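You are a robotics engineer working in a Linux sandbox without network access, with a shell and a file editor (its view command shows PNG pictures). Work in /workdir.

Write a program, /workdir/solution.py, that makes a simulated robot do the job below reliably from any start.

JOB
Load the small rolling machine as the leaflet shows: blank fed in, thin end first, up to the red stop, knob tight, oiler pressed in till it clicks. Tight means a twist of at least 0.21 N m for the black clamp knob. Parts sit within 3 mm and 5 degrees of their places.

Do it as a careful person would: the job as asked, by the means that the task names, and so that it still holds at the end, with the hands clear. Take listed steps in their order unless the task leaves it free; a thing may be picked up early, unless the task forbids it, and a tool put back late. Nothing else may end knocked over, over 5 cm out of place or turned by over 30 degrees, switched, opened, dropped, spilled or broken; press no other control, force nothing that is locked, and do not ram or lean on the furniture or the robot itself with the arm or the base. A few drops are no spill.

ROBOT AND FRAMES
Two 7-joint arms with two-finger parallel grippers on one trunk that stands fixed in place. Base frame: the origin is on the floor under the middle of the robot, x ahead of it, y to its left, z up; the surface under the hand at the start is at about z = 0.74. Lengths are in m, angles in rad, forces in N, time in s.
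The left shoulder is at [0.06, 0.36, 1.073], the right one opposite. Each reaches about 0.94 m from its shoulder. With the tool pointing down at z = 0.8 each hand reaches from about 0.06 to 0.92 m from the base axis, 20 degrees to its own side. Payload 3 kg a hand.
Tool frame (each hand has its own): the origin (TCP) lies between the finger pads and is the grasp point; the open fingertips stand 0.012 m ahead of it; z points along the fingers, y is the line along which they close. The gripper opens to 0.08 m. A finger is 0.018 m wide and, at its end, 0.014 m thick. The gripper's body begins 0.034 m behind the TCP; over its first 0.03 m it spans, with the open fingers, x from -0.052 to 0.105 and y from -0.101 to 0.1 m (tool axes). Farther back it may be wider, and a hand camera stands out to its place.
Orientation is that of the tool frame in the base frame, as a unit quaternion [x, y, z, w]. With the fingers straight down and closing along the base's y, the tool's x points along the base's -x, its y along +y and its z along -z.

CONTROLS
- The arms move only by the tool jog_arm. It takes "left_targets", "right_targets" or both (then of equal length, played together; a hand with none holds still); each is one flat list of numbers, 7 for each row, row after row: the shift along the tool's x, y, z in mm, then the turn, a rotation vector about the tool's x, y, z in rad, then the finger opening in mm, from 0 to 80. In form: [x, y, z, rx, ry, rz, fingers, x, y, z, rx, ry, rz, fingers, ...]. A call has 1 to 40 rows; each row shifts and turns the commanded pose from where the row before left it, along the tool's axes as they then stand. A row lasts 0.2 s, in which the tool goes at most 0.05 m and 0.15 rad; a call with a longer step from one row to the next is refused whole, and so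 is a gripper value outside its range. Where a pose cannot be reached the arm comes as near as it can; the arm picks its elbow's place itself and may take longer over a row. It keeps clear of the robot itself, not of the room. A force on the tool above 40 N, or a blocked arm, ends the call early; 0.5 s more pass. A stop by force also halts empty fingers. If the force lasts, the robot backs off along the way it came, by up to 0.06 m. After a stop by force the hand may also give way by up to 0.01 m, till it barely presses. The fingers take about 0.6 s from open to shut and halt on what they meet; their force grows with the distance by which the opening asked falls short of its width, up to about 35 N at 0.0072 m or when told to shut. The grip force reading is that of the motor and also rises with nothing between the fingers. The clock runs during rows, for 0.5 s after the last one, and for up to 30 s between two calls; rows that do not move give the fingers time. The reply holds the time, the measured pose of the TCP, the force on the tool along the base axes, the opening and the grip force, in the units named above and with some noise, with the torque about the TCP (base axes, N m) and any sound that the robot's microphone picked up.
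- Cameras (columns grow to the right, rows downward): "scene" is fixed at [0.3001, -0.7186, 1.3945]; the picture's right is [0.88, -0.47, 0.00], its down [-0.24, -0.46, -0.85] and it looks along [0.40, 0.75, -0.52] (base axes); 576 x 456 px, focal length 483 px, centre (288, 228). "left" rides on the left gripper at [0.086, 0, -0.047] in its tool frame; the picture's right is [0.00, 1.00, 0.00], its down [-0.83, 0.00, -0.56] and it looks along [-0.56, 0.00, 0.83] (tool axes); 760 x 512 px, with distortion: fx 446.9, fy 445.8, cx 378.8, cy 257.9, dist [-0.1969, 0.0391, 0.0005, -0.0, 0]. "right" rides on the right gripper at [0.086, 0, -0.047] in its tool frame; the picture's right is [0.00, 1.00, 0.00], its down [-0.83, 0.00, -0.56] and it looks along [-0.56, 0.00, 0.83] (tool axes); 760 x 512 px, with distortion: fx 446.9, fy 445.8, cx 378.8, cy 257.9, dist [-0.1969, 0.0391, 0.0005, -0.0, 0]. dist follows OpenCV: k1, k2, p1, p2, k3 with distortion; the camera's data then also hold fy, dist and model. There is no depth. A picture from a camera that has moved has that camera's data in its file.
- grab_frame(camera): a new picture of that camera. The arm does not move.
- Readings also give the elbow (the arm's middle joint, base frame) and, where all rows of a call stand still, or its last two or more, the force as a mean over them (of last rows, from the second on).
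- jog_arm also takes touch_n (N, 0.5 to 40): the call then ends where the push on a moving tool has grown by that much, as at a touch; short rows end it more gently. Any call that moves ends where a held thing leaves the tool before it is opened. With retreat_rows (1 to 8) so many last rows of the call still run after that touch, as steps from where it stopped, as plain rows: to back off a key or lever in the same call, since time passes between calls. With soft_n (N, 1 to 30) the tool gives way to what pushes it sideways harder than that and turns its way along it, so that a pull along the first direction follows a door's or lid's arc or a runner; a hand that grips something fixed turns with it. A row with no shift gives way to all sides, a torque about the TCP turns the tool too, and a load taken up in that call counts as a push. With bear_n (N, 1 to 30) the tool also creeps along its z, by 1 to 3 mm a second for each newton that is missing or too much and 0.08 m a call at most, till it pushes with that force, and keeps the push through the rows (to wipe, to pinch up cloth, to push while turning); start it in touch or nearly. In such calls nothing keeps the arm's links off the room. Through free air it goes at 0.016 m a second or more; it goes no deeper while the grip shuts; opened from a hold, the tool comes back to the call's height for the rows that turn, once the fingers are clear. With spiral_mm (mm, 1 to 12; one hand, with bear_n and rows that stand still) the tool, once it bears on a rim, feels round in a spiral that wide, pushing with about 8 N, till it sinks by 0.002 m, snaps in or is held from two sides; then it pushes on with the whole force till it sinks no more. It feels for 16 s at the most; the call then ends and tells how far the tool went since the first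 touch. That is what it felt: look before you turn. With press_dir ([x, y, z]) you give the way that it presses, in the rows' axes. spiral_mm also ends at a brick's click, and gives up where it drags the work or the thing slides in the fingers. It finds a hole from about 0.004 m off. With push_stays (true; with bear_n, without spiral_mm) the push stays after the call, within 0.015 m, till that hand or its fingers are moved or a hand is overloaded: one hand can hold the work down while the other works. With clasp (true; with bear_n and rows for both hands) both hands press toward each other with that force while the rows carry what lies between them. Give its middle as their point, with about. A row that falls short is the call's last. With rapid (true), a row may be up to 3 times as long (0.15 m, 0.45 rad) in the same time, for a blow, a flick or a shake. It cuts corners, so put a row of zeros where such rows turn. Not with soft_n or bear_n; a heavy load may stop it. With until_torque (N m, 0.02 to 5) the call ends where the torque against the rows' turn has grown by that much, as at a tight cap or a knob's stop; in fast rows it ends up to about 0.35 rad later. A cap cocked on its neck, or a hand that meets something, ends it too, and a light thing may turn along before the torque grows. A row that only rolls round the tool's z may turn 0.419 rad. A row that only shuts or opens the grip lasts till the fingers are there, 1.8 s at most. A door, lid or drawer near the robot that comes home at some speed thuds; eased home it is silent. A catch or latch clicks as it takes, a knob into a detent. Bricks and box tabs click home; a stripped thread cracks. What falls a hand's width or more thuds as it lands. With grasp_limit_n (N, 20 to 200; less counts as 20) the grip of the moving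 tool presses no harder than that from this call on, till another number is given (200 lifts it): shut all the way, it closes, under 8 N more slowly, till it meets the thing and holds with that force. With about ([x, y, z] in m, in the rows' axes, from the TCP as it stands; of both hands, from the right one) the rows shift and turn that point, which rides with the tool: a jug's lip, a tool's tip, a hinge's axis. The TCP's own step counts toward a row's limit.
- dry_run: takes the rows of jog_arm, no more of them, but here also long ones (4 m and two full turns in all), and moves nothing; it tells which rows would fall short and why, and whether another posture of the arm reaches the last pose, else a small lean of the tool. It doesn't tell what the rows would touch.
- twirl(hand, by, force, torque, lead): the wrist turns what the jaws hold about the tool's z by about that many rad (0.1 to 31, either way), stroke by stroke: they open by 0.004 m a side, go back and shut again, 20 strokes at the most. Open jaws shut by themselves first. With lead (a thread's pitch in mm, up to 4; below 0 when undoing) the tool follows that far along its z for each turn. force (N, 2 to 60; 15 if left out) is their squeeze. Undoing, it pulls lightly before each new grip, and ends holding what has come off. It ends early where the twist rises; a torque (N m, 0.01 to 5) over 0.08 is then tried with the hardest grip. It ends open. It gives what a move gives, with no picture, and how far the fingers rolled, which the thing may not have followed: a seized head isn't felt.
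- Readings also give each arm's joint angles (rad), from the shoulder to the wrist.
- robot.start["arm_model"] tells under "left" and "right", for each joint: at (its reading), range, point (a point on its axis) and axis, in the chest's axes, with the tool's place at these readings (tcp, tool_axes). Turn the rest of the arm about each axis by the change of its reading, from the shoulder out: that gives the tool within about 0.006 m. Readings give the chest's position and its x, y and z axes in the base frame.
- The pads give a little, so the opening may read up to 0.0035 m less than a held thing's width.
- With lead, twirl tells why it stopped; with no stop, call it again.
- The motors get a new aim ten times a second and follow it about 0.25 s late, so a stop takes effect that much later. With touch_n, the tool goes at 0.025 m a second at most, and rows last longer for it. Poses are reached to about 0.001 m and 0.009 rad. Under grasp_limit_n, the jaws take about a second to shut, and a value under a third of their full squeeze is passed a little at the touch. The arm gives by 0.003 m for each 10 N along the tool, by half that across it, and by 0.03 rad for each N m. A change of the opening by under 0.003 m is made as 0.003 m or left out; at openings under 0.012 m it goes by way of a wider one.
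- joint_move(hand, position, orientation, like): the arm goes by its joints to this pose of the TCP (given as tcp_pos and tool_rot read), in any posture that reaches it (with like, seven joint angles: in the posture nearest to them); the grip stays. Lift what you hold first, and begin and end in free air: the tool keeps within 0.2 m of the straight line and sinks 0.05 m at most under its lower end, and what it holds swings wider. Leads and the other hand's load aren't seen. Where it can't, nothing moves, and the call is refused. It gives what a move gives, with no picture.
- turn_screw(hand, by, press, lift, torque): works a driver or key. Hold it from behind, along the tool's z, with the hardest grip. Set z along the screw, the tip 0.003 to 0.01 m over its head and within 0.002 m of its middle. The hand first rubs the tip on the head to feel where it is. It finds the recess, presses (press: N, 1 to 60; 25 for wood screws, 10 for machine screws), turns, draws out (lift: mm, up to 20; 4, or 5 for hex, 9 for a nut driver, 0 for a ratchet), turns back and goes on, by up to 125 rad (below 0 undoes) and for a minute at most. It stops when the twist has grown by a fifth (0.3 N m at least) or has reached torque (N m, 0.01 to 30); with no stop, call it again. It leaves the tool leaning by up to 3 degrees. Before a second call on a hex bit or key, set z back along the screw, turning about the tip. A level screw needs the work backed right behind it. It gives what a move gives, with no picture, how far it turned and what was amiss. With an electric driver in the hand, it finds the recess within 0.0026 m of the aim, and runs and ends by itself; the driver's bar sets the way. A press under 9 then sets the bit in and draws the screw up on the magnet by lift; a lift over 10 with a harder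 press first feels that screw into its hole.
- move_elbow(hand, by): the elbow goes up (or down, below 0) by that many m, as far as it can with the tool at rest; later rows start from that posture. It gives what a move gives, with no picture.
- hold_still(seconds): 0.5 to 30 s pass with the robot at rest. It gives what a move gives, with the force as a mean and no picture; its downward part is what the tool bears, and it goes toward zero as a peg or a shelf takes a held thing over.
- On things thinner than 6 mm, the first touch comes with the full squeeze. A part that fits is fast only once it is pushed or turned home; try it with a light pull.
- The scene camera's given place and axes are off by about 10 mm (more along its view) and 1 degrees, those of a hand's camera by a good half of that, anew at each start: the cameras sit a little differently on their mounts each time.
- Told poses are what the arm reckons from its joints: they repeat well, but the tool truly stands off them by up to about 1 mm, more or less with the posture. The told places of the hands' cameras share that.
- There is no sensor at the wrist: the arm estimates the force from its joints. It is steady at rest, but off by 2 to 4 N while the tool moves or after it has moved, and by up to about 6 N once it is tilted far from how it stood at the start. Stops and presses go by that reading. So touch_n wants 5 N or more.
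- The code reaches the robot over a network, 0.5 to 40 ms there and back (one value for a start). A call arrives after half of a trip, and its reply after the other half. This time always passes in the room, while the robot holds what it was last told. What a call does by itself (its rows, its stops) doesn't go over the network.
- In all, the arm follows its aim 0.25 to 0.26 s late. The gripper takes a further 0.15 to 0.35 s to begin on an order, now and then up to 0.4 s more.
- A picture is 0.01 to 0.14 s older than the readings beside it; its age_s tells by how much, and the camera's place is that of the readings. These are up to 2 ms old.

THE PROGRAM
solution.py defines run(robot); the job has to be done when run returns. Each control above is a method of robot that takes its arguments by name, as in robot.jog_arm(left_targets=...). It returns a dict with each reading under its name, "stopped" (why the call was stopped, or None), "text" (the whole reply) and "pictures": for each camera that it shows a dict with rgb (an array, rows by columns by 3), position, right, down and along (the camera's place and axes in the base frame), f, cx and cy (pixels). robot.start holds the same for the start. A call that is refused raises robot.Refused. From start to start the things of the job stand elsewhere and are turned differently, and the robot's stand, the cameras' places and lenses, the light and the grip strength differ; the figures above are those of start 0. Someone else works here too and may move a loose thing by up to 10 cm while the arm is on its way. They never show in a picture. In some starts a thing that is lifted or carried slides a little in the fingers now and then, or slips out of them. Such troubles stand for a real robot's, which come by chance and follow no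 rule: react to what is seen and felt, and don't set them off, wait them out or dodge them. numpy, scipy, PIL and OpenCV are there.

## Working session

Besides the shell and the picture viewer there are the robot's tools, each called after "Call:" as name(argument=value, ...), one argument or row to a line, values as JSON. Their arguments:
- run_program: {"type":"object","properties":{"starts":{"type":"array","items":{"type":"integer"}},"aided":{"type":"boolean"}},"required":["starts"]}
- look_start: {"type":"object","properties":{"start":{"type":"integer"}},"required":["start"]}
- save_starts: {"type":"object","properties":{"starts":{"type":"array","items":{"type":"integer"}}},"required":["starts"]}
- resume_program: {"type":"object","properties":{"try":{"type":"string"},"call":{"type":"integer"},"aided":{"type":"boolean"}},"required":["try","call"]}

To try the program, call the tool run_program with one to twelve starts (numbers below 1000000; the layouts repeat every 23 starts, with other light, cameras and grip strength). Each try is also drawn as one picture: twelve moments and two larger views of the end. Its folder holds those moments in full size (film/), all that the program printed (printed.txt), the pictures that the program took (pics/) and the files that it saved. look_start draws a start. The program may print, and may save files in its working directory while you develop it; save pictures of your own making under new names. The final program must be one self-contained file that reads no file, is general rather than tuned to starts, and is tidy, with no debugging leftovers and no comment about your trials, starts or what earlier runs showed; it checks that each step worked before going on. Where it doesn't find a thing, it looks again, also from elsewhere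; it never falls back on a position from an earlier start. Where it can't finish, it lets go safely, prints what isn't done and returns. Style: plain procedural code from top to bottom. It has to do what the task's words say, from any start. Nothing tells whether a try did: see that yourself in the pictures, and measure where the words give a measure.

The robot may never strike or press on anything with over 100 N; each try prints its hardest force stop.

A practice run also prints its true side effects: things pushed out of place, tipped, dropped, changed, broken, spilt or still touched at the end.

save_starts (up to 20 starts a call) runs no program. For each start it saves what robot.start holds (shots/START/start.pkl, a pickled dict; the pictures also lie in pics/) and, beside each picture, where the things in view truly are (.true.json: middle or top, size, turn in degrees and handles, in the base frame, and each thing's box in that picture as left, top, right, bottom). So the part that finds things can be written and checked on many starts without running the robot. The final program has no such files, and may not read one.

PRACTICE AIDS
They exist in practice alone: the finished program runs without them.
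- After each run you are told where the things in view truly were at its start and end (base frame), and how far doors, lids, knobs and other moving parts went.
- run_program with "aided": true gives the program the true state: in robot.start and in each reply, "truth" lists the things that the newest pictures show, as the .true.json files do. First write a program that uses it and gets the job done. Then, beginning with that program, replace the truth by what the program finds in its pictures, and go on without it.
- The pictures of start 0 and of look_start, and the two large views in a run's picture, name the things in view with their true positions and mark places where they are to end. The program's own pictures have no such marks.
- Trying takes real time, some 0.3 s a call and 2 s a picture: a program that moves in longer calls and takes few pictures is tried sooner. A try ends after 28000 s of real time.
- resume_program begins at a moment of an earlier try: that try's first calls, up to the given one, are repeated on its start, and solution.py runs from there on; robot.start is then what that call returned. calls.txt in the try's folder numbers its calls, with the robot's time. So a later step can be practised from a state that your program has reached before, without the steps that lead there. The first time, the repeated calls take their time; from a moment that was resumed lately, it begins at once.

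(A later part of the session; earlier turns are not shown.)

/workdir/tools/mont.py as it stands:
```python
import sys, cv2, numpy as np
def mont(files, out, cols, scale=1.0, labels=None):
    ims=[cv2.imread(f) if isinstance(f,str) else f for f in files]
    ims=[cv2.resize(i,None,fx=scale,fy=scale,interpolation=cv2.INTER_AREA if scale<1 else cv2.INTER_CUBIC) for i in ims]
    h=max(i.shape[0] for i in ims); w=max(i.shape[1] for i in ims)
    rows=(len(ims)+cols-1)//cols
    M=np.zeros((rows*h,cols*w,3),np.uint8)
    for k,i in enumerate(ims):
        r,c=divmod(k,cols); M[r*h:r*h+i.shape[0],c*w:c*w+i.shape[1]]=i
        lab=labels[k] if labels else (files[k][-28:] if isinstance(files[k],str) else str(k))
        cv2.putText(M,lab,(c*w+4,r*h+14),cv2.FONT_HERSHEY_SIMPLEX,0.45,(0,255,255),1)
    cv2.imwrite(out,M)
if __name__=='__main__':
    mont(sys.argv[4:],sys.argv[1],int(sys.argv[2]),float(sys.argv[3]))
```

```bash
cd /workdir && cat src/70_plan.py; cat dev/hook_log.py dev/hook_r.py tools/build.sh tools/lg tools/close.py
```

```text
# ---------------------------------------------------------------- choosing a grasp

MOST_LEAN = 66.0
SPREADS = (8, 14, 24)                 # by how much the jaws may be opened beyond a part's width


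def grasp_set(part_kind, pinches):
    """Grasps as tool poses in the part's frame, from (point, line of closing, width, cost, how far back the TCP may lie)."""
    poses, widths, costs = [], [], []
    for point, closing, span, cost, depths in pinches:
        for pitch in range(0, 360, 10):
            for flip in (0, 180):
                for depth in depths:
                    pose = upright(frame(point), EY, closing) @ turn(EY, pitch) @ turn(EZ, flip) @ shift(0, 0, -depth)
                    hand = np.vstack([HAND_SKIN[HAND_SKIN[:, 2] > -110], finger_points(span + 5)])
                    if depth_in(MODELS[part_kind], carry(pose, hand[::2])).max() < -1.5:
                        poses.append(pose), widths.append(span), costs.append(cost + 0.1 * depth)
    return {"poses": np.array(poses), "widths": np.array(widths), "costs": np.array(costs)}


def heading(degrees):
    return turn(EZ, degrees)[:3, 0]


GRASPS = {part_kind: grasp_set(part_kind, pinches) for part_kind, pinches in {
    "rest": [((0, 0, 36), EY, 24, 0.0, (0,)), ((0, 0, 46), EX, 40, 0.1, (0, 6)), ((0, 0, 30), EX, 40, 0.6, (0,)),
             ((12, 0, 51), EY, 24, 1.0, (0, 4, 7))],
    "stop": [((0, 0, 100.5), heading(yaw), 26, 0.0, (0,)) for yaw in range(0, 90, 15)],
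    "bush": [((0, 0, -6), EY, 34, 0.0, (0, 4)), ((0, 0, 17), EY, 26, 0.5, (0, 6)), ((0, 0, 7), EZ, 38, 1.0, (0, 4, 8))],
    "blank": [((0, 0, z), EY, 14, abs(z + 6) / 16, (0, 3, 6)) for z in (-42, -15, 20, 32, 48)],
    "pusher": [((0, 0, 56), EX, 50, 0.0, (0, 5)), ((12, 0, 56), EY, 36, 0.3, (0, 5)), ((0, 0, 36), EX, 50, 1.0, (0,))],
    "knob": [((0, 0, 17), heading(yaw), 33, 0.0, (0, 3, 6)) for yaw in (0, 15, 30, 45)],
    "oiler": [((0, 0, 30), EY, 24, 0.0, (0, 3, 6, 8)), ((0, 0, 23), EZ, 46, 1.0, (2, 6))],
    "guard": [((0, 0, 119), heading(yaw), 24, 0.0, (0,)) for yaw in range(0, 180, 15)],
}.items()}


def twins(part_kind, pose):
    """All poses in which the part looks just as it does in this one."""
    if SECTORS[part_kind] == 36 and abs(pose[2, 2]) < 0.9:
        across = unit(np.cross(EZ, pose[:3, 2]))
        pose = frame(pose[:3, 3], np.c_[across, np.cross(pose[:3, 2], across), pose[:3, 2]])
    return np.array([pose @ turn(EZ, 360 * k / SECTORS[part_kind]) for k in range(SECTORS[part_kind])])


def ease(hand, tools):
    """The cost of each tool pose by its lean and by the arm's limits, there and lifted from there."""
    lean = np.degrees(np.arccos((-tools[:, 2, 2]).clip(-1, 1)))
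    lifted = tools.copy()
    lifted[:, 2, 3] = np.maximum(tools[:, 2, 3] + 60, SCENE["bench"] + 230)
    cost = np.maximum(strain(hand, tools), strain(hand, lifted)) + (lean / 35) ** 2 + 6 * tools[:, 2, 1] ** 2
    return np.where(lean < MOST_LEAN, cost, np.inf)


def room_for(hand, tools, widths, obstacles):
    """The cost of each tool pose by how near it comes to things, and the opening that keeps it clearest."""
    body = gap_of(obstacles, body_points(hand, tools), 0.7)
    sides = np.sign(finger_points(2)[:, 1:2]) * EY / 2
    gaps = np.array([gap_of(obstacles, carry_all(tools, finger_points(0) + (widths + spread).clip(max=80)[:, None, None] * sides), 0)
                     for spread in SPREADS])
    with np.errstate(divide="ignore"):
        cost = np.where(body >= 3, 12 / body, np.inf) + 5 / gaps.max(0).clip(max=8)
    return cost, (widths + np.array(SPREADS)[gaps.clip(max=8).argmax(0)]).clip(max=80)


def hand_fits(hand, tool, opening):
    """Whether the hand can stand at this pose with its jaws so far open."""
    points = np.vstack([body_points(hand, tool[None])[0], carry(tool, finger_points(opening))])
    return np.isfinite(strain(hand, tool[None])[0]) and (points[:, 2] > height_at(height_map(surroundings()), points)).all()


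def out_of_sight(tools, point, heights):
    """For each tool pose, whether something stands between its camera and this point."""
    eyes = carry_all(tools, CAMERA_IN_TOOL[None, :3, 3])
    sight = eyes + (point - eyes) * np.linspace(0, 0.85, 16)[:, None]
    return (height_at(heights, sight) > sight[..., 2]).any(1)


def options(hand, name, pose, obstacles, sweeps=(), watched=None):
    """For each grasp of a part at this pose: its least cost, and the tool pose and the opening that go with it.

    Sweeps are further shifts through which the hand has to follow the part; watched is what its camera should see."""
    grasps = GRASPS[kind(name)]
    tools = twins(kind(name), pose)[:, None] @ grasps["poses"]
    cost = ease(hand, tools.reshape(-1, 4, 4))
    if watched is not None:
        cost += 2 * out_of_sight(tools.reshape(-1, 4, 4), *watched)
    cost = cost.reshape(tools.shape[:2])
    cost[cost > np.sort(cost, 0)[:10][-1]] = np.inf
    opening = np.zeros(cost.shape)
    twin, grasp = np.nonzero(np.isfinite(cost))
    for first in range(0, len(twin), 100):
        some = twin[first:first + 100], grasp[first:first + 100]
        tight, opening[some] = room_for(hand, tools[some], grasps["widths"][some[1]], obstacles)
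        for way, beside in sweeps:
            there = frame(way) @ tools[some]
            tight = np.maximum(tight, room_for(hand, there, grasps["widths"][some[1]], beside)[0] + 0.3 * ease(hand, there))
        cost[some] += tight
    best = cost.argmin(0), np.arange(cost.shape[1])
    return {"cost": cost[best], "tool": tools[best], "opening": opening[best]}


def map_with(name, pose, *left_out):
    return obstacle_map(surroundings(name, *left_out) + [(model_of(name), pose)])


def best_move(name, starts, ends):
    """The hand and the grasp that serve best at both ends of a move."""
    costs = {hand: starts[hand]["cost"] + ends[hand]["cost"] + GRASPS[kind(name)]["costs"] for hand in starts}
    hand = min(costs, key=lambda h: costs[h].min())
    k = costs[hand].argmin()
    in_hand = inv(GRASPS[kind(name)]["poses"][k])
    return {"name": name, "hand": hand, "cost": costs[hand][k], "in_hand": in_hand, "width": GRASPS[kind(name)]["widths"][k],
            "start": starts[hand]["tool"][k] @ in_hand, "opening": starts[hand]["opening"][k],
            "end": ends[hand]["tool"][k] @ in_hand, "release": ends[hand]["opening"][k]}


def both_options(name, pose, left_out=(), ways=(), watch=None):
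    obstacles = map_with(name, pose, *left_out)
    sweeps = [(way, obstacle_map(surroundings(name, *left_out))) for way in ways]
    watched = None if watch is None else (watch, height_map(surroundings(name, *left_out)))
    return {hand: options(hand, name, pose, obstacles, sweeps, watched) for hand in JAWS}


def free_spots(name, count):
    """Places on the bench, well apart, with the most room round them and near to the robot."""
    heights = height_map(surroundings(name))
    taken = (height_at(heights, PLAN) > SCENE["bench"] + 1) | ~SCENE["top"]
    for other in set(PARTS) - {name}:
        taken |= np.linalg.norm(PLAN - middle_of(other)[:2], axis=-1) < 15
    room = ndimage.distance_transform_edt(~taken) * CELL
    needed = 16 if kind(name) == "blank" else 35
    away = np.min([np.linalg.norm(PLAN - SHOULDER[hand][:2], axis=-1) for hand in JAWS], 0)
    score = np.where(room > needed, room.clip(max=100) - 0.15 * (away - 620).clip(0) - 0.06 * np.abs(PLAN[..., 1]), -np.inf)
    spots = []
    while len(spots) < count and np.isfinite(score.max()):
        spots.append(PLAN[np.unravel_index(score.argmax(), score.shape)])
        score[np.linalg.norm(PLAN - spots[-1], axis=-1) < 130] = -np.inf
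    return spots


def set_down_poses(name):
    """Poses in which the part could be put down clear of everything, on the bench's top."""
    heights = widened(height_map(surroundings(name)), 12)
    for spot in free_spots(name, 4):
        for lie in STEADY[kind(name)]:
            for yaw in range(0, 360 // SECTORS[kind(name)] if lie[1] % 180 == 0 else 360, 30):
                pose = shift(*spot, SCENE["bench"]) @ turn(EZ, yaw) @ stance(kind(name), *lie)
                points = carry(pose, SKINS[kind(name)])
                cells = np.round((points[:, :2] - PLAN[0, 0]) / CELL).astype(int).clip(0, np.array(PLAN.shape[:2]) - 1)
                if height_at(heights, points).max() < SCENE["bench"] + 1 and SCENE["top"][cells[:, 0], cells[:, 1]].all():
                    yield pose


def rough_costs(hand, name, pose):
    """For each grasp, the least cost by the arm alone."""
    poses = twins(kind(name), pose)
    tools = poses[::3 if len(poses) > 6 else 1, None] @ GRASPS[kind(name)]["poses"]
    return ease(hand, tools.reshape(-1, 4, 4)).reshape(tools.shape[:2]).min(0)


def by_way_of_bench(name, starts, ends):
    """The best first move to a place on the bench, from where a second move reaches the goal."""
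    def rough(pose):
        costs = {hand: rough_costs(hand, name, pose) for hand in JAWS}
        return sum(min((side[hand]["cost"] + costs[hand]).min() for hand in JAWS) for side in (starts, ends))

    best = {"cost": np.inf}
    for estimate, pose in sorted([(rough(pose), pose) for pose in set_down_poses(name)], key=lambda p: p[0])[:12]:
        if estimate + 2 < best["cost"]:
            between = both_options(name, pose)
            first = best_move(name, starts, between)
            first["cost"] += best_move(name, between, ends)["cost"]
            best = min(best, first, key=lambda move: move["cost"])
    return best


import pickle as _pk, time as _tm
np.set_printoptions(suppress=True, precision=2, linewidth=200)
_N = [0]
_make_view = make_view
def make_view(hand, picture, tool, opening):
    v = _make_view(hand, picture, tool, opening)
    v["n"] = _N[0]
    pic = dict(picture); pic["rgb"] = cv2.imencode(".png", np.asarray(picture["rgb"]))[1]
    _pk.dump(dict(hand=hand, picture=pic, tool=tool, opening=opening, MOUNT=MOUNT, SCENE=SCENE, PARTS=PARTS, HELD=HELD, BENCH_TINT=BENCH_TINT, JAWS=JAWS, SHOULDER=SHOULDER, LAST_SEEN=LAST_SEEN, AIM=AIM, DONE=DONE, t=LINK["reply"]["t"]), open("v%03d.pkl" % _N[0], "wb"))
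    log("   [view %d %s]" % (_N[0], hand))
    _N[0] += 1
    return v


def log(*a):
    with open("log.txt", "a") as f:
        print("%6.1f #%d" % (LINK["reply"]["t"], len(_N) - 1), *a, file=f)


def p6(P):
    return np.r_[P[:3, 3], np.degrees(rotvec(P))]


_order = order
def order(control, **k):
    r = _order(control, **k)
    _N.append(0)
    extra = [l for l in r["text"].split("\n") if not l.startswith(("t:", "left_", "right_", "chest", "left joints allow", "right joints allow"))]
    if extra: log("      ~", control, " | ".join(extra).replace("the force on the tool changed by as much as was asked; the commanded pose now lies on the row's line, as far along as the tool got", "TOUCH")[:400], [x for x in r if not x.startswith(("left_", "right_", "chest", "left joints", "right joints", "stopped in")) and x not in ("t", "text", "stopped", "pictures", "truth")])
    return r


_snap = snap
def snap(hand):
    r = LINK["robot"].grab_frame(camera=hand)
    _N.append(0)
    v = make_view(hand, r["pictures"][hand], tool_pose(hand), width(hand))
    if "truth" in r:
        T = r["truth"]
        _pk.dump(T, open("t%03d.pkl" % v["n"], "wb"))
    return v


def mark_(what):
    _pk.dump(dict(MOUNT=MOUNT, SCENE=SCENE, PARTS=PARTS, HELD=HELD, BENCH_TINT=BENCH_TINT, JAWS=JAWS, SHOULDER=SHOULDER, LAST_SEEN=LAST_SEEN, AIM=AIM, DONE=DONE), open("s%03d.pkl" % (len(_N) - 1), "wb"))
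    log("=====", what, "call", len(_N) - 1)


def restore(robot, f, call=0):
    d = _pk.load(open(f, "rb"))
    for k in ("MOUNT", "SCENE", "PARTS", "HELD", "BENCH_TINT", "JAWS", "SHOULDER", "AIM", "LAST_SEEN"):
        if k in d:
            globals()[k].clear(); globals()[k].update(d[k])
    DONE[:] = d.get("DONE", [])
    LINK.update(robot=robot, reply=robot.start)
    if not AIM:
        AIM.update({h: tool_pose(h) for h in JAWS})
    if not SHOULDER:
        SHOULDER.update(left=np.array([60, 360, 1073.]), right=np.array([60, -360, 1073.]))
    for h in HELD: JAWS[h] = 0.0
    _N.extend([0] * call)


def glob_(run, f):
    import glob
    return glob.glob("/workdir/runs/%s_*/%s" % (run, f))[0]


def run(robot):
    run_, call = open("/workdir/dev/resume.txt").read().split()
    restore(robot, glob_(run_, "s%03d.pkl" % int(call)), int(call))
    load_machine()
#!/bin/bash
# usage: build.sh [dev hook files...]  -> solution.py
cd /workdir; cat src/*.py "$@" > solution.py; python -c "import ast;ast.parse(open('solution.py').read())" && wc -l solution.py
#!/bin/bash
# lg RUN [from-pattern]
f=$(ls -d /workdir/runs/$1*)/log.txt
grep -v "\[view\|~ jog_arm stopped in row [0-9]* ([a-z]* hand): TOUCH \[\]" $f | sed 's/  */ /g; s/\[ /[/g; s/ \]/]/g' | awk -v p="$2" 'p==""||index($0,p){f=1} f' | cut -c1-${3:-170}
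exec(open('/workdir/tools/lib.py').read())
def draw(v,pts,z,box,im=None,col=(255,0,255)):
    if im is None: im=cv2.resize((v['rgb'].clip(0,255)/255)**0.7*255,None,fx=z,fy=z,interpolation=cv2.INTER_CUBIC).clip(0,255).astype(np.uint8)[:,:,::-1].copy()
    for a in project(v,pts)[0]: cv2.circle(im,tuple(np.round(((a+0.5)*z-0.5)*16).astype(int)),26,col,-1,cv2.LINE_AA,4)
    return im
def crop(im,z,box): return im[max(0,box[1]*z):box[3]*z,max(0,box[0]*z):box[2]*z]
def load(run,n):
    v=load_view(glob.glob(f'/workdir/runs/{run}*')[0]+f'/v{n:03d}.pkl',True)
    held=[(model_of(nm),v['tool']@ih) for nm,ih in HELD.values()]
    SCENE['machine']=steadied([{**v,'fingers':v['fingers']+held}])
    return v,held
def around(v,pts,m=12):
    p=project(v,pts)[0];return [int(x) for x in (*np.maximum(p.min(0)-m,0),*np.minimum(p.max(0)+m,(760,512)))]
def tile(ims,h=520):
    cv2.imwrite('/tmp/o.png',np.hstack([cv2.resize(i,None,fx=h/i.shape[0],fy=h/i.shape[0],interpolation=cv2.INTER_AREA) for i in ims]))
def show(v,model,pose,z=6,m=12,others=None):
    _,pts,_,_=seen_edges(model,pose,v,[] if others is None else others)
    return crop(draw(v,pts,z,None),z,around(v,carry(pose,model['corners']),m))
```

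```bash
cd /workdir && cat src/80_act.py
```

```text
# ---------------------------------------------------------------- keeping track of the parts

SEEN = 0.3                            # the merit from which a fit counts
FINE = [(3, 5), (3, 0), (2, 0), (2, 0)]
SEARCH_ORDER = ("pusher", "stop", "front rest", "rear rest", "guard", "blank", "bush", "oiler", "knob")


def place_of(name):
    return SCENE["machine"] @ PLACES[name]


def is_round(name):
    return SECTORS[kind(name)] == 36


def apart(name, pose, other):
    """How far two poses of a part differ, in mm and in degrees, leaving out turns that change nothing."""
    distance = np.linalg.norm(middle_of(name, pose) - middle_of(name, other))
    if is_round(name):
        return distance, angle_between(pose[:3, 2], other[:3, 2])
    return distance, min(miss(twin, other)[1] for twin in twins(kind(name), pose))


def nearest_twin(name, pose, to, any_turn=False):
    """The pose among those that look like this one that is turned least from another."""
    if is_round(name) or any_turn:
        return frame(pose[:3, 3], upright(to, EZ, pose[:3, 2])[:3, :3])
    return min(twins(kind(name), pose), key=lambda twin: miss(twin, to)[1])


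def steadied(views):
    """The machine as these views have it, which were taken near one another and share the arm's small error."""
    return refine(MACHINE, SCENE["machine"], views, surroundings()[1:], [1, 1, 1, 6e-4, 6e-4, 1.5e-3], FINE,
                  pivot=views[-1]["tool"][:3, 3])


def lose(name):
    LAST_SEEN[name] = middle_of(name, PARTS.pop(name))


def find(name, views, near=None):
    """Looks for a part in these views, and notes where it is."""
    fits = search(kind(name), views, surroundings(), near)
    if near is not None:
        fits.append(best_fit(kind(name), [place_of(name)], views, surroundings()))
    for fit in sorted(fits, key=lambda f: -f["evidence"]):
        log("   find", name, "%.2f %.0f" % (fit["merit"], fit["evidence"]), p6(fit["pose"]))
        if fit["merit"] > SEEN and fit["evidence"] > 50:
            PARTS[name] = fit["pose"]
            return True
    return False


def views_round(point):
    """Pictures of one spot from several sides, taken by the nearer hand."""
    hand = min(JAWS, key=lambda h: np.linalg.norm(point - SHOULDER[h]))
    sides = [(0, 78, 330), (55, 58, 330), (0, 45, 330), (-55, 58, 330)]
    views = [view for side in sides for view in look_at(hand, point, *side)]
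    for view in views:
        view["off"] = inv(camera(view)) @ SCENE["machine"] @ inv(steadied([view])) @ camera(view)
    return views


def review(views, names):
    """Fits these parts anew where the views show enough of them; one that has gone counts as missing."""
    for name in names:
        others = surroundings(name)
        shown = sum(len(seen_edges(model_of(name), PARTS[name], view, others)[0]) for view in views)
        if shown > 0.8 * sum(len(seen_edges(model_of(name), PARTS[name], {**view, "fingers": []}, [])[0]) for view in views) \
                and any(project(view, carry(PARTS[name], model_of(name)["corners"]))[1].all() for view in views):
            fit = best_fit(kind(name), [PARTS[name]], views, others)
            log("   review", name, "%.2f" % fit["merit"], np.round(apart(name, fit["pose"], PARTS[name]), 1))
            if fit["merit"] < 0.15:
                lose(name)


def find_missing():
    """Looks for each part that is not where it was thought to be: first nearby, then all over the bench."""
    for name in [n for n in SEARCH_ORDER if n not in PARTS]:
        if name in LAST_SEEN:
            views = views_round(np.array([*LAST_SEEN[name][:2], SCENE["bench"] + 20]))
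            review(views, loose_parts())
            if find(name, views, LAST_SEEN[name]):
                continue
        views = survey()
        review(views, loose_parts())
        if not find(name, views):
            raise Trouble(f"the {name} is not to be seen")
    if len(PARTS) < len(PLACES):
        find_missing()


# ---------------------------------------------------------------- picking up

def feel(hand, target, force, stride=2.0):
    """Goes slowly to a pose, and stops where it meets something."""
    return follow(hand, line(AIM[hand], target, stride), touch_n=force)


def lift_needed(hand, tool, obstacles, margin):
    """By how much a tool pose must be raised to keep all that goes with it above these obstacles."""
    points = np.vstack([body_points(hand, tool[None])[0], carry(tool, load_points(hand))])
    return max((height_at(obstacles, points) + margin - points[:, 2]).max(), 0.0)


def hover(hand, tool):
    """The pose above this one from which the hand travels."""
    lowest = carry(tool, load_points(hand))[:, 2].min()
    return raised(tool, max(SCENE["bench"] + TRAVEL_Z - lowest, 30))


def rise(hand):
    """Lifts the hand straight up to the height at which it travels."""
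    start = AIM[hand]
    move(hand, line(start, raised(start, 14), 7) + line(raised(start, 14), hover(hand, start), 30), still=1)


def look_again(name, views):
    """Fits a part anew to close views, the last of which has to bear it out."""
    fit = best_fit(kind(name), [PARTS[name]], views, surroundings(name))
    fit = judge(kind(name), fit["pose"], views[-1:], surroundings(name))
    log("   again", name, "%.2f" % fit["merit"], p6(fit["pose"]), np.round(apart(name, fit["pose"], PARTS[name]), 2))
    if fit["merit"] < SEEN:
        lose(name)
        raise Trouble(f"the {name} is no longer where it was")
    PARTS[name] = fit["pose"]


def pick(plan):
    """Takes the part as planned, after a close look at it, and lifts it."""
    name, hand = plan["name"], plan["hand"]
    tool = plan["start"] @ inv(plan["in_hand"])
    JAWS[hand] = max(plan["opening"], 64)
    travel(hand, hover(hand, tool))
    views = [snap(hand)]
    look_again(name, views)
    review(views, [n for n in loose_parts() if n != name and np.linalg.norm(middle_of(n) - tool[:3, 3]) < 220])
    if len(PARTS) < len(PLACES):
        raise Trouble("a part has been moved")
    low = max(lift_needed(hand, tool, obstacle_map(surroundings())[..., -2], 12), 40)
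    if low < tool_pose(hand)[2, 3] - tool[2, 3] - 20:
        move(hand, line(AIM[hand], raised(tool, low)), still=1)
        look_again(name, views + [snap(hand)])
    if max(apart(name, PARTS[name], plan["start"])) > 5:
        raise Trouble(f"the {name} lies otherwise than it seemed")
    pose = nearest_twin(name, PARTS[name], plan["start"])
    tool = pose @ inv(plan["in_hand"])
    set_jaws(hand, plan["opening"])
    move(hand, line(AIM[hand], raised(tool, lift_needed(hand, tool, obstacle_map(surroundings())[..., 3], 4))))
    stopped = feel(hand, tool, 9, 4.5)
    log("   down", stopped, p6(inv(tool) @ tool_pose(hand)), reading(hand, "force"))
    if stopped and miss(tool_pose(hand), tool)[0] > 3.5:
        lose(name)
        raise Trouble(f"the fingers met something on their way to the {name}")
    tool = tool_pose(hand)
    set_jaws(hand, 0)
    log("   grip", width(hand), plan["width"], reading(hand, "grip_force"), reading(hand, "force"))
    lose(name)
    if not -4.5 < width(hand) - plan["width"] < 3.5:
        set_jaws(hand, plan["opening"])
        raise Trouble(f"the fingers did not close on the {name} as they should")
    slide = inv(tool) @ pose @ inv(plan["in_hand"])   # the pads line the part up, except in their own plane
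    HELD[hand] = name, frame(slide[:3, 3] * (1, 0, 1), rot(rotvec(slide) * EY)) @ plan["in_hand"]
    rise(hand)


# ---------------------------------------------------------------- putting down

def held_pose(hand):
    return tool_pose(hand) @ HELD[hand][1]


def tool_for(hand, pose):
    """The tool pose that brings the held part to this pose."""
    return pose @ inv(HELD[hand][1])


def look_at_load(hand):
    """Fits the held part's pose in the hand to a new picture; gives that view, in which the part hides things."""
    name, in_hand = HELD[hand]
    view = snap(hand)
    tool, model, others = view["tool"], model_of(name), surroundings()
    twist = 0.02 if name in ("stop", "guard", "knob") else 0.004

    def fit_from(slide_x, slide_z, pitch, play):
        guess = tool @ shift(slide_x, 0, slide_z) @ turn(EY, pitch) @ in_hand
        spread = [play, 0.5, play, 0.003, 0.0015 * play ** 3, twist]
        pose = refine(model, guess, [view], others, spread, [(4, 14)] * (play > 1) + FINE, tool[:3, :3], tool[:3, 3])
        return judge(kind(name), pose, [view], others)

    firm = fit_from(0, 0, 0, 1)
    slid = max((fit_from(-0.85 * far, 0.5 * far, pitch, 3) for far in (-3, 0, 3) for pitch in (-5, 0, 5)), key=lambda f: f["evidence"])
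    log("   in hand", name, "%.2f %.2f" % (firm["merit"], slid["merit"]), p6(inv(tool) @ firm["pose"] @ inv(in_hand)), p6(inv(tool) @ slid["pose"] @ inv(in_hand)))
    if max(firm["merit"], slid["merit"]) < 0.45:
        slid = max([slid] + [fit_from(x, z, pitch, 3) for x in (-6, 0, 6) for z in (-4, 3, 10) for pitch in (-30, -15, 0, 15, 30)],
                   key=lambda f: f["evidence"])
        log("   slid", name, "%.2f" % slid["merit"], p6(inv(tool) @ slid["pose"] @ inv(in_hand)))
    fit = slid if slid["merit"] > firm["merit"] + 0.08 else firm
    if fit["merit"] > 0.2:
        HELD[hand] = name, inv(tool) @ fit["pose"]
    return {**view, "fingers": view["fingers"] + [({**model, "slack": -1.0}, held_pose(hand))]}


def bring(plan, way, depth):
    """Brings the held part before the plan's end, which it is to enter by depth along way; gives that end as last seen."""
    hand, name = plan["hand"], plan["name"]
    in_machine, before = inv(SCENE["machine"]) @ plan["end"], frame(-way * (depth + 4))
    travel(hand, hover(hand, tool_for(hand, before @ plan["end"])))
    views = []
    for _ in range(5):
        views.append(look_at_load(hand))
        machine = steadied(views[:2])
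        log("   machine", carry(machine @ inv(SCENE["machine"]), plan["end"][:3, 3]) - plan["end"][:3, 3], p6(inv(SCENE["machine"]) @ machine)[3:])
        goal = nearest_twin(name, machine @ in_machine, held_pose(hand), name == "knob")
        off = miss(held_pose(hand), before @ goal)
        log("   off", np.round(off, 2))
        if off[0] < 3 and off[1] < 1.5:
            return goal
        if not hand_fits(hand, tool_for(hand, goal), plan["release"]):
            break
        ready = tool_for(hand, before @ goal)
        above = raised(ready, max(tool_pose(hand)[2, 3] - ready[2, 3], 8))
        move(hand, line(AIM[hand], above) + line(above, raised(ready, 6), 30) + [ready], still=1)
    raise Trouble(f"the {name} has slid too far in the fingers")


def pecks(step_u, step_v, step_turn, count):
    """Small shifts across a way, and turns about it, the smallest first."""
    grid = np.mgrid[-4:5, -4:5, -3:4].reshape(3, -1).T
    grid = grid[((grid == 0) | (np.array([step_u, step_v, step_turn]) > 0)).all(1)]
    return grid[np.argsort(np.linalg.norm(grid * (1, 1.01, 1.1), axis=1), kind="stable")][:count] * (step_u, step_v, step_turn)


def short_of(hand, goal, way):
    return (goal[:3, 3] - held_pose(hand)[:3, 3]) @ way


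def find_opening(hand, goal, way, depth, sure, tries, pivot=(0, 0, 0)):
    """Touches the held part to its opening, a little off each time, till it goes in by sure; gives the goal as found."""
    across = SCENE["machine"][:3, 0]
    centre = frame(carry(goal, pivot))
    for number, (u, v, angle) in enumerate(tries):
        aim = frame(u * across + v * np.cross(across, way)) @ centre @ turn(way, angle) @ inv(centre) @ goal
        clear = frame(-way * (depth + 2.5 - short_of(hand, aim, way) + (AIM[hand] - tool_pose(hand))[:3, 3] @ way)) @ AIM[hand]
        if number % 5 == 4:
            move(hand, line(AIM[hand], clear), still=1)
            look_at_load(hand)
        move(hand, [clear] + line(clear, tool_for(hand, frame(-way * (depth + 2.5)) @ aim)))
        stopped = feel(hand, tool_for(hand, frame(-way * (depth - sure - 2)) @ aim), 6, 2.2)
        log("   peck", np.round((u, v, angle), 2), bool(stopped), "in %.1f" % (depth - short_of(hand, aim, way)), p6(held_pose(hand) @ inv(aim) @ frame(aim[:3, 3])) - np.r_[aim[:3, 3], 0, 0, 0], reading(hand, "force"))
        if short_of(hand, aim, way) < depth - sure:
            return aim
    raise Trouble(f"the {HELD[hand][0]} does not go into its place")


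def push_home(hand, goal, way, force):
    """Pushes the held part on till it seats."""
    stopped = feel(hand, tool_for(hand, frame(way * 2.5) @ goal), force)
    log("   home", bool(stopped), "short %.1f" % short_of(hand, goal, way), reading(hand, "force"), sound())
    look_at_load(hand)
    if short_of(hand, goal, way) > 2.3:
        raise Trouble(f"the {HELD[hand][0]} has not seated")


def let_go(hand, opening):
    """Opens the jaws, notes where the part was left, and lifts the hand clear."""
    follow(hand, line(AIM[hand], tool_pose(hand)))
    name, pose = HELD[hand][0], held_pose(hand)
    del HELD[hand]
    PARTS[name] = pose
    set_jaws(hand, opening)
    rise(hand)


def set_down(plan):
    """Stands or lays the held part on the bench, and sees how it has come to rest."""
    hand, name = plan["hand"], plan["name"]
    goal = bring(plan, -EZ, 4)
    feel(hand, tool_for(hand, raised(goal, -4)), 6, 1.5)
    let_go(hand, plan["release"])
    look_again(name, [snap(hand)])


def aside(name, starts):
    """The easiest move to a free place on the bench."""
    poses = [(min((starts[hand]["cost"] + rough_costs(hand, name, pose)).min() for hand in starts), pose)
             for pose in set_down_poses(name)]
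    moves = [best_move(name, starts, both_options(name, pose)) for _, pose in sorted(poses, key=lambda p: p[0])[:4]]
    return min(moves, key=lambda m: m["cost"], default={"cost": np.inf})


def put_back(hand):
    """Puts what the hand holds down on the bench, if the arm can."""
    name = HELD[hand][0]
    rise(hand)
    look_at_load(hand)
    poses = np.array([twin for pose in set_down_poses(name) for twin in twins(kind(name), pose)])
    tools = poses @ inv(HELD[hand][1])
    cost = ease(hand, tools)
    best = np.argsort(cost)[:150]
    tight, openings = room_for(hand, tools[best], np.full(len(best), width(hand)), obstacle_map(surroundings()))
    k = (cost[best] + tight).argmin()
    if np.isinf(cost[best[k]] + tight[k]):
        raise Trouble(f"there is no place to put the {name} down")
    set_down({"hand": hand, "name": name, "end": poses[best[k]], "release": openings[k]})
```

```bash
cd /workdir && cat src/90_job.py; cat dev/hook_b.py; cat tools/lib.py
```

```text
# ---------------------------------------------------------------- the steps of the leaflet

# For each kind of part: the way in which it enters its place, how far, and how far short of it the jaws let go.
ENTRY = {"rest": (-EZ, 6, 0), "stop": (-EZ, 12, 0), "bush": (EY, 26, 8), "blank": (-EZ, 14, 0), "pusher": (-EZ, 76, 0),
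         "knob": (-EZ, 8, 8), "oiler": (-EZ, 9, 0), "guard": (-EZ, 12, 0)}
FEED = 120.0                          # the blank is laid down so far short of the stop
SIDEWAYS = pecks(1, 1, 0, 37)


def machine_way(way):
    return SCENE["machine"][:3, :3] @ way


def drop_off(name):
    """Where the jaws let go of the part."""
    way, _, short = ENTRY[kind(name)]
    return frame(-machine_way(way * short + EY * FEED * (name == "blank"))) @ place_of(name)


def started(name):
    """Whether the part is in its place, or on the way into it."""
    own = inv(place_of(name)) @ PARTS[name]
    back = {"bush": (-18, 3), "blank": (-FEED - 15, 5), "knob": (-3, 11), "oiler": (-3, 8)}.get(name)
    if back is None:
        return max(np.array(apart(name, PARTS[name], place_of(name))) / (3, 5)) < 1
    return np.hypot(*own[:2, 3]) < 3 and back[0] < own[2, 3] < back[1] and angle_between(own[:3, 2], EZ) < 6


def end_options(name, left_out=()):
    way, depth, short = ENTRY[kind(name)]
    before = -machine_way(way) * (depth - short + 4)
    return both_options(name, drop_off(name), left_out, [before] * (name == "bush"), drop_off(name)[:3, 3] + before)


def put_in(plan):
    """Carries the held part to its place, and leaves it there."""
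    hand, name = plan["hand"], plan["name"]
    way, depth, short = ENTRY[kind(name)]
    way, depth = machine_way(way), depth - short
    goal = bring(plan, way, depth)
    if name == "blank":
        feel(hand, tool_for(hand, goal), 6)
    elif name == "knob":
        mark_("knob ready")
        raise SystemExit
    elif name == "bush":
        goal = find_opening(hand, goal, way, depth, 8, SIDEWAYS)
        feel(hand, tool_for(hand, goal), 15)
    elif name == "pusher":
        goal = find_opening(hand, goal, way, depth, 8, SIDEWAYS)
        feel(hand, tool_for(hand, raised(goal, 12)), 15, 4)
        push_home(hand, find_opening(hand, goal, way, 6, 3.5, pecks(0, 0, 0.8, 7), (12, 0, 0)), way, 12)
    else:
        tries = pecks(1, 1, 0.57, 60) if name == "guard" else SIDEWAYS
        push_home(hand, find_opening(hand, goal, way, depth, 3.5 if depth < 10 else 6, tries), way, 34 if name == "oiler" else 12)
    log("   left at", p6(inv(goal) @ held_pose(hand)), reading(hand, "force"))
    let_go(hand, plan["release"])


def fingers_at(name, point, way, reach):
    """The hand and the pose of its shut fingers that touch this point, and can push on along way so far."""
    tools = np.array([frame(point, SCENE["machine"][:3, :3]) @ turn(EY, -lean) @ turn(EZ, yaw) @ DOWN @ shift(0, 0, -7)
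                      for lean in range(0, 41, 5) for yaw in (0, 90, 180, 270)])
    tips = FINGER_SKIN[FINGER_SKIN[:, 2] >= 0]
    front = ((carry_all(tools, np.vstack([tips, tips * (1, -1, 1)])) - point) @ way).max(1)
    tools[:, :3, 3] -= np.outer(front, way)
    obstacles = obstacle_map(surroundings(name))
    costs = {}
    for hand in JAWS:
        along = [frame(way * s) @ tools for s in np.linspace(-6, reach, 8)]
        gaps = np.min([np.minimum(gap_of(obstacles, body_points(hand, t), 0.7), gap_of(obstacles, carry_all(t, finger_points(0)), 0))
                       for t in along], 0)
        costs[hand] = np.max([ease(hand, t) for t in along], 0) + np.where(gaps > 0, 10 / gaps.clip(min=1), np.inf)
    hand = min(costs, key=lambda h: costs[h].min())
    if np.isinf(costs[hand].min()):
        raise Trouble(f"the fingers cannot get at the {name}")
    return hand, tools[costs[hand].argmin()]


def get_behind(name, rear):
    """Sets the shut fingers behind a part that lies along the feed axis; gives the hand and its pose when the part is home."""
    way = machine_way(EY)
    point = carry(place_of(name), (0, 0, rear))
    short = (place_of(name)[:3, 3] - PARTS[name][:3, 3]) @ way
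    hand, tool = fingers_at(name, point - way * short, way, short)
    JAWS[hand] = 0.0
    travel(hand, hover(hand, frame(-way * 8) @ tool))
    stopped = feel(hand, frame(-way * 8) @ tool, 9, 5)
    if stopped:
        raise Trouble(f"the fingers met something behind the {name}")
    return hand, frame(way * short) @ tool


def push_bush():
    hand, home = get_behind("bush", -12)
    way = machine_way(EY)
    stopped = feel(hand, frame(way * 6) @ home, 20)
    log("   bush pushed", stopped, p6(tool_pose(hand))[:3] - home[:3, 3], reading(hand, "force"), sound())
    short = (home[:3, 3] - tool_pose(hand)[:3, 3]) @ way
    PARTS["bush"] = frame(-way * short) @ place_of("bush")
    move(hand, line(AIM[hand], frame(-way * 8) @ tool_pose(hand), 4))
    rise(hand)


def feed_blank():
    hand, home = get_behind("blank", -150)
    way = machine_way(EY)
    stopped = feel(hand, frame(-way * 5) @ home, 12, 4)
    log("   blank pushed", stopped, p6(tool_pose(hand))[:3] - home[:3, 3], reading(hand, "force"), sound())
    PARTS["blank"] = frame(way * ((tool_pose(hand)[:3, 3] - home[:3, 3]) @ way)) @ place_of("blank")
    if stopped:
        raise Trouble("the blank sticks")
    move(hand, [frame(-way * back) @ home for back in (9, 12)], still=1)
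    machine = steadied([snap(hand)])
    home = machine @ inv(SCENE["machine"]) @ home
    feel(hand, frame(way * 0.4) @ home, 8, 2.6)
    log("   blank home", p6(tool_pose(hand))[:3] - home[:3, 3], reading(hand, "force"), sound())
    PARTS["blank"] = place_of("blank")
    move(hand, [frame(-way * back) @ home for back in (4, 8)], still=1)
    snap(hand)
    rise(hand)


def tighten_knob():
    pass


FINISH = {"bush": push_bush, "blank": feed_blank, "knob": tighten_knob}


# ---------------------------------------------------------------- the job

def next_move(name):
    """The move to make with this part, and whether it ends in the part's place rather than on the bench."""
    starts, ends = both_options(name, PARTS[name]), end_options(name)
    direct = best_move(name, starts, ends)
    detour = by_way_of_bench(name, starts, ends) if direct["cost"] > 9 else {"cost": np.inf}
    log("   plan", name, direct["hand"], "direct %.1f detour %.1f" % (direct["cost"], detour["cost"]))
    if np.isinf(min(direct["cost"], detour["cost"])):
        raise Trouble(f"no grasp brings the {name} to its place")
    return (direct, True) if direct["cost"] < detour["cost"] + 3 else (detour, False)


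def work_on(name):
    """One attempt to get a part fitted, from wherever it is."""
    find_missing()
    for _ in range(3):
        if started(name):
            break
        plan, direct = next_move(name)
        pick(plan)
        put_in(plan) if direct else set_down(plan)
    else:
        raise Trouble(f"the {name} has not got to its place")
    mark_("finish " + name)
    if name in FINISH:
        FINISH[name]()


def free_hands():
    """After a trouble: puts down what is still held, and lifts both hands clear."""
    for hand in JAWS:
        if hand in HELD:
            put_back(hand)
        elif miss(tool_pose(hand), hover(hand, tool_pose(hand)))[0] > 31:
            rise(hand)


def get_bearings(robot):
    views = connect(robot)
    for hand in JAWS:
        find_mount(hand, views)
    SCENE["machine"] = spot_machine(views, SCENE["bench"])[1]
    views = survey()
    SCENE["machine"] = calibrate(spot_machine(views, SCENE["bench"])[1], views, [])
    SCENE["bench"] = SCENE["machine"][2, 3]
    SCENE["leaflet"], SCENE["top"] = find_leaflet(views), find_top(views)
    log(p6(SCENE["machine"]), [p6(m) for m in MOUNT.values()])
    for name in SEARCH_ORDER:
        find(name, views)


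def load_machine():
    for name in PLACES:
        if name in DONE:
            continue
        for attempt in range(6):
            try:
                mark_(name)
                free_hands()
                work_on(name)
                DONE.append(name)
                break
            except Trouble as trouble:
                log("TROUBLE", trouble)
                print(f"{name}: {trouble}")
        else:
            return


def run(robot):
    get_bearings(robot)
    load_machine()


def run(robot):
    restore(robot, glob_("021", "s245.pkl"), 254)
    hand = "right"
    AIM[hand] = tool_pose(hand)
    def tell(tag):
        log(tag, p6(inv(place_of("knob")) @ tool_pose(hand))[:3], "%.1f" % np.degrees(lean_and_yaw(tool_pose(hand))[1]), reading(hand, "force"), reading(hand, "torque"), width(hand), LINK["reply"]["stopped"])
    JAWS[hand] = 44
    c = tool_pose(hand)[:3, 3].copy()
    def at(yaw, z): return shift(c[0], c[1], z) @ turn(EZ, yaw) @ DOWN
    z = c[2]; yaw = np.degrees(lean_and_yaw(tool_pose(hand))[1])
    r = robot.grab_frame(camera=hand)
    log([t for t in r["truth"] if "knob" in t["name"]] if isinstance(r["truth"], list) else r["truth"])
    for lim in (0.5, 0.7, 0.9, 1.2):
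        move(hand, [at(a, z) for a in np.linspace(yaw, 60, 10)[1:]], still=1)
        set_jaws(hand, 0); tell("grip")
        st = follow(hand, [at(a, z) for a in np.linspace(60, 20, 21)[1:]], until_torque=lim)
        tell("stroke %.1f" % lim)
        set_jaws(hand, 44); tell("open")
        yaw = np.degrees(lean_and_yaw(tool_pose(hand))[1])
        r = robot.grab_frame(camera=hand)
        log([(t["yaw"], t["centre"]) for t in r["truth"] if "knob" in t["name"]])
    order("twirl", hand=hand, by=1.5, force=35, torque=0.35, lead=1.25); tell("twirl")
import sys,pickle,glob,json,time,os
def log(*a): pass
exec(compile(''.join(open(f).read() for f in sorted(glob.glob('/workdir/src/*.py'))),'/tmp/all.py','exec'))
open('/tmp/all.py','w').write(''.join(open(f).read() for f in sorted(glob.glob('/workdir/src/*.py'))))
sys.path.insert(0,'/workdir/tools')
from mont import mont
np.set_printoptions(suppress=True,precision=2,linewidth=190)
def truth(s):
    T={}
    for c in ['scene','left','right']:
        for t in json.load(open(f'/workdir/shots/{s%23}/pics/000_{c}.true.json'))['things']: T[(t['name'],tuple(t['centre']))]=t
    return list(T.values())
def start_views(s):
    d=pickle.load(open(f'/workdir/shots/{s}/start.pkl','rb'))
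    return [make_view(h,d['pictures'][h],frame(np.array(d[h+'_tcp_pos'])*1000,Rotation.from_quat(d[h+'_tool_rot']).as_matrix()),80) for h in('left','right')]
def overlay(v,things,z=1,box=None):
    im=cv2.resize(v['rgb'].clip(0,255).astype(np.uint8)[:,:,::-1],None,fx=z,fy=z,interpolation=cv2.INTER_CUBIC)
    for k,(m,p) in enumerate(things):
        _,_,px,n=seen_edges(m,p,v,things[:k]+things[k+1:])
        for a in px: cv2.circle(im,tuple(np.round(((a+0.5)*z-0.5)*16).astype(int)),10,(255,0,255),-1,cv2.LINE_AA,4)
    if box is not None: im=im[max(0,box[1]*z):box[3]*z,max(0,box[0]*z):box[2]*z]
    return im
def classim(v):
    c=colours(v);im=np.zeros(v['rgb'].shape,np.uint8);im[:]=(255,0,255)
    for k,col in dict(bench=(120,170,190),grey=(200,200,200),black=(0,0,0),gold=(0,220,255),red=(0,0,255),green=(0,200,0),blue=(255,0,0)).items(): im[c[k]]=col
    im[~v['free']]//=2
    return im
def load_view(f,state=False):
    d=pickle.load(open(f,'rb'));p=dict(d['picture']);p['rgb']=cv2.imdecode(p['rgb'],1)
    if state:
        for k in ('MOUNT','SCENE','PARTS','HELD','BENCH_TINT'): globals()[k].clear();globals()[k].update(d[k])
    return make_view(d['hand'],p,d['tool'],d['opening'])
SHOULDER.update(left=np.array([60,360,1073.]),right=np.array([60,-360,1073.]))
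class Fake:
    "kinematic stand-in for offline path tests"
    class Refused(Exception): pass
    def __init__(s,n):
        s.start=pickle.load(open(f'/workdir/shots/{n}/start.pkl','rb'));s.r=dict(s.start);s.rows=0;s.log=[]
    def jog_arm(s,**k):
        for h in('left','right'):
            if h+'_targets' not in k: continue
            P=frame(np.array(s.r[h+'_tcp_pos'])*1000,Rotation.from_quat(s.r[h+'_tool_rot']).as_matrix())
            for r in np.reshape(k[h+'_targets'],(-1,7)):
                assert np.linalg.norm(r[:3])<=50 and np.linalg.norm(r[3:6])<=0.15,r
                P=nudged(P,r[:6]);s.rows+=1;a=posture(h,P[None]);s.log.append((a['reach'][0],abs(a['roll'][0]),a['bend'][0]))
            s.r[h+'_tcp_pos']=P[:3,3]/1000;s.r[h+'_tool_rot']=Rotation.from_matrix(P[:3,:3]).as_quat();s.r[h+'_grip_width']=r[6]/1000
        return dict(s.r)
    def grab_frame(s,camera): return s.start
MXY={0:(785,150),1:(835,0),2:(785,200),3:(785,-200),4:(835,150),5:(785,200),6:(785,0),7:(785,100),8:(785,150),9:(835,150),10:(785,150),11:(785,100),12:(785,150),13:(835,150),14:(785,50),15:(785,50),16:(835,0),17:(785,50),18:(835,100),19:(785,100),20:(835,0),21:(835,50),22:(785,100)}
SURV={int(d.split('start')[1]):d for d in sorted(glob.glob('/workdir/runs/00[789]_start*')+glob.glob('/workdir/runs/010_start*'))}
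def reset():
    for h in MOUNT: MOUNT[h]=np.eye(4)
    BENCH_TINT.clear();PARTS.clear();HELD.clear();SCENE.update(bench=740.,machine=None,leaflet=None)
def load_survey(s):
    reset();vs=[load_view(f'{SURV[s]}/v{i:03d}.pkl') for i in range(12)]
    return vs
def p6(P): return np.r_[P[:3,3],np.degrees(rotvec(P))]
KIND={'green vee rest':'rest','red depth stop':'stop','bronze guide bush':'bush','short steel blank':'blank','blue pusher block':'pusher','clear die guard':'guard','black clamp knob':'knob','brass drip oiler':'oiler'}
def true_pose(t):
    k=KIND[t['name']];y=t['yaw']
    if k in('rest','pusher','guard'): R=turn(EZ,y+90)
    elif k in('stop','knob'): R=turn(EZ,y+(30 if k=='knob' else 0))
    elif k=='bush': R=turn(EZ,y-90)@turn(EX,90+t['tilt'])
    elif k=='blank': R=turn(EZ,y-90)@turn(EX,90)
    else: R=turn(EZ,(y if t['centre'][2]<0.755 else -90)-90)@turn(EX,90)
    return shift(*(np.array(t['centre'])*1000-carry(R,MODELS[k]['middle'])))@R
def true_parts(s):
    P={}
    for t in truth(s):
        if t['name'] in KIND:
            k=KIND[t['name']]
            P[('front rest' if 'front rest' not in P else 'rear rest') if k=='rest' else k]=true_pose(t)
    return P
def perr(k,A,B):
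    d=carry(A,MODELS[k]['middle'])-carry(B,MODELS[k]['middle'])
    a=angle_between(A[:3,2],B[:3,2]) if SECTORS[k]==36 else min(miss(A@turn(EZ,360/SECTORS[k]*i),B)[1] for i in range(SECTORS[k]))
    return d,a
def calibrated(s):
    vs=load_survey(s)
    for h in MOUNT: find_mount(h,vs[:2])
    for v in vs[:2]: colours(v)
    SCENE['machine']=calibrate(spot_machine(vs[2:],740.)[1],vs[2:],[]);SCENE['bench']=SCENE['machine'][2,3]
    return vs[2:]
def true_scene(s):
    reset();SCENE['machine']=shift(*MXY[s%23],740);PARTS.update(true_parts(s))
    L={0:(1088,42,-89),1:(1052,-205,-91),3:(1029,-472,-91),5:(1089,4,-95),7:(1115,-67,-89),8:(1026,-52,-85),13:(1024,12,-99),14:(1058,-151,-88),15:(980,-283,-94),21:(1091,-197,-72),22:(1055,-82,-95)}
    for t in truth(s):
        if t['name']=='leaflet': L[s]=(t['centre'][0]*1000,t['centre'][1]*1000,t['yaw'])
    x,y,a=L.get(s,(MXY[s][0]+240,MXY[s][1]-190,-90))
    SCENE['leaflet']=shift(x,y,740)@turn(EZ,a+90)@shift(-95,0,0)
    m=PLAN-MXY[s];SCENE['top']=(m[...,0]>-265)&(m[...,0]<300)&(m[...,1]>-560)&(m[...,1]<400)
def lean(T): return angle_between(T[:3,2],-EZ)

def load_state(f):
    d=pickle.load(open(f,'rb'))
    for k in ('MOUNT','SCENE','PARTS','HELD','BENCH_TINT','JAWS','AIM','LAST_SEEN'):
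        if k in d: globals()[k].clear();globals()[k].update(d[k])
    DONE[:]=d.get('DONE',[])
def mark_(*a): pass
```

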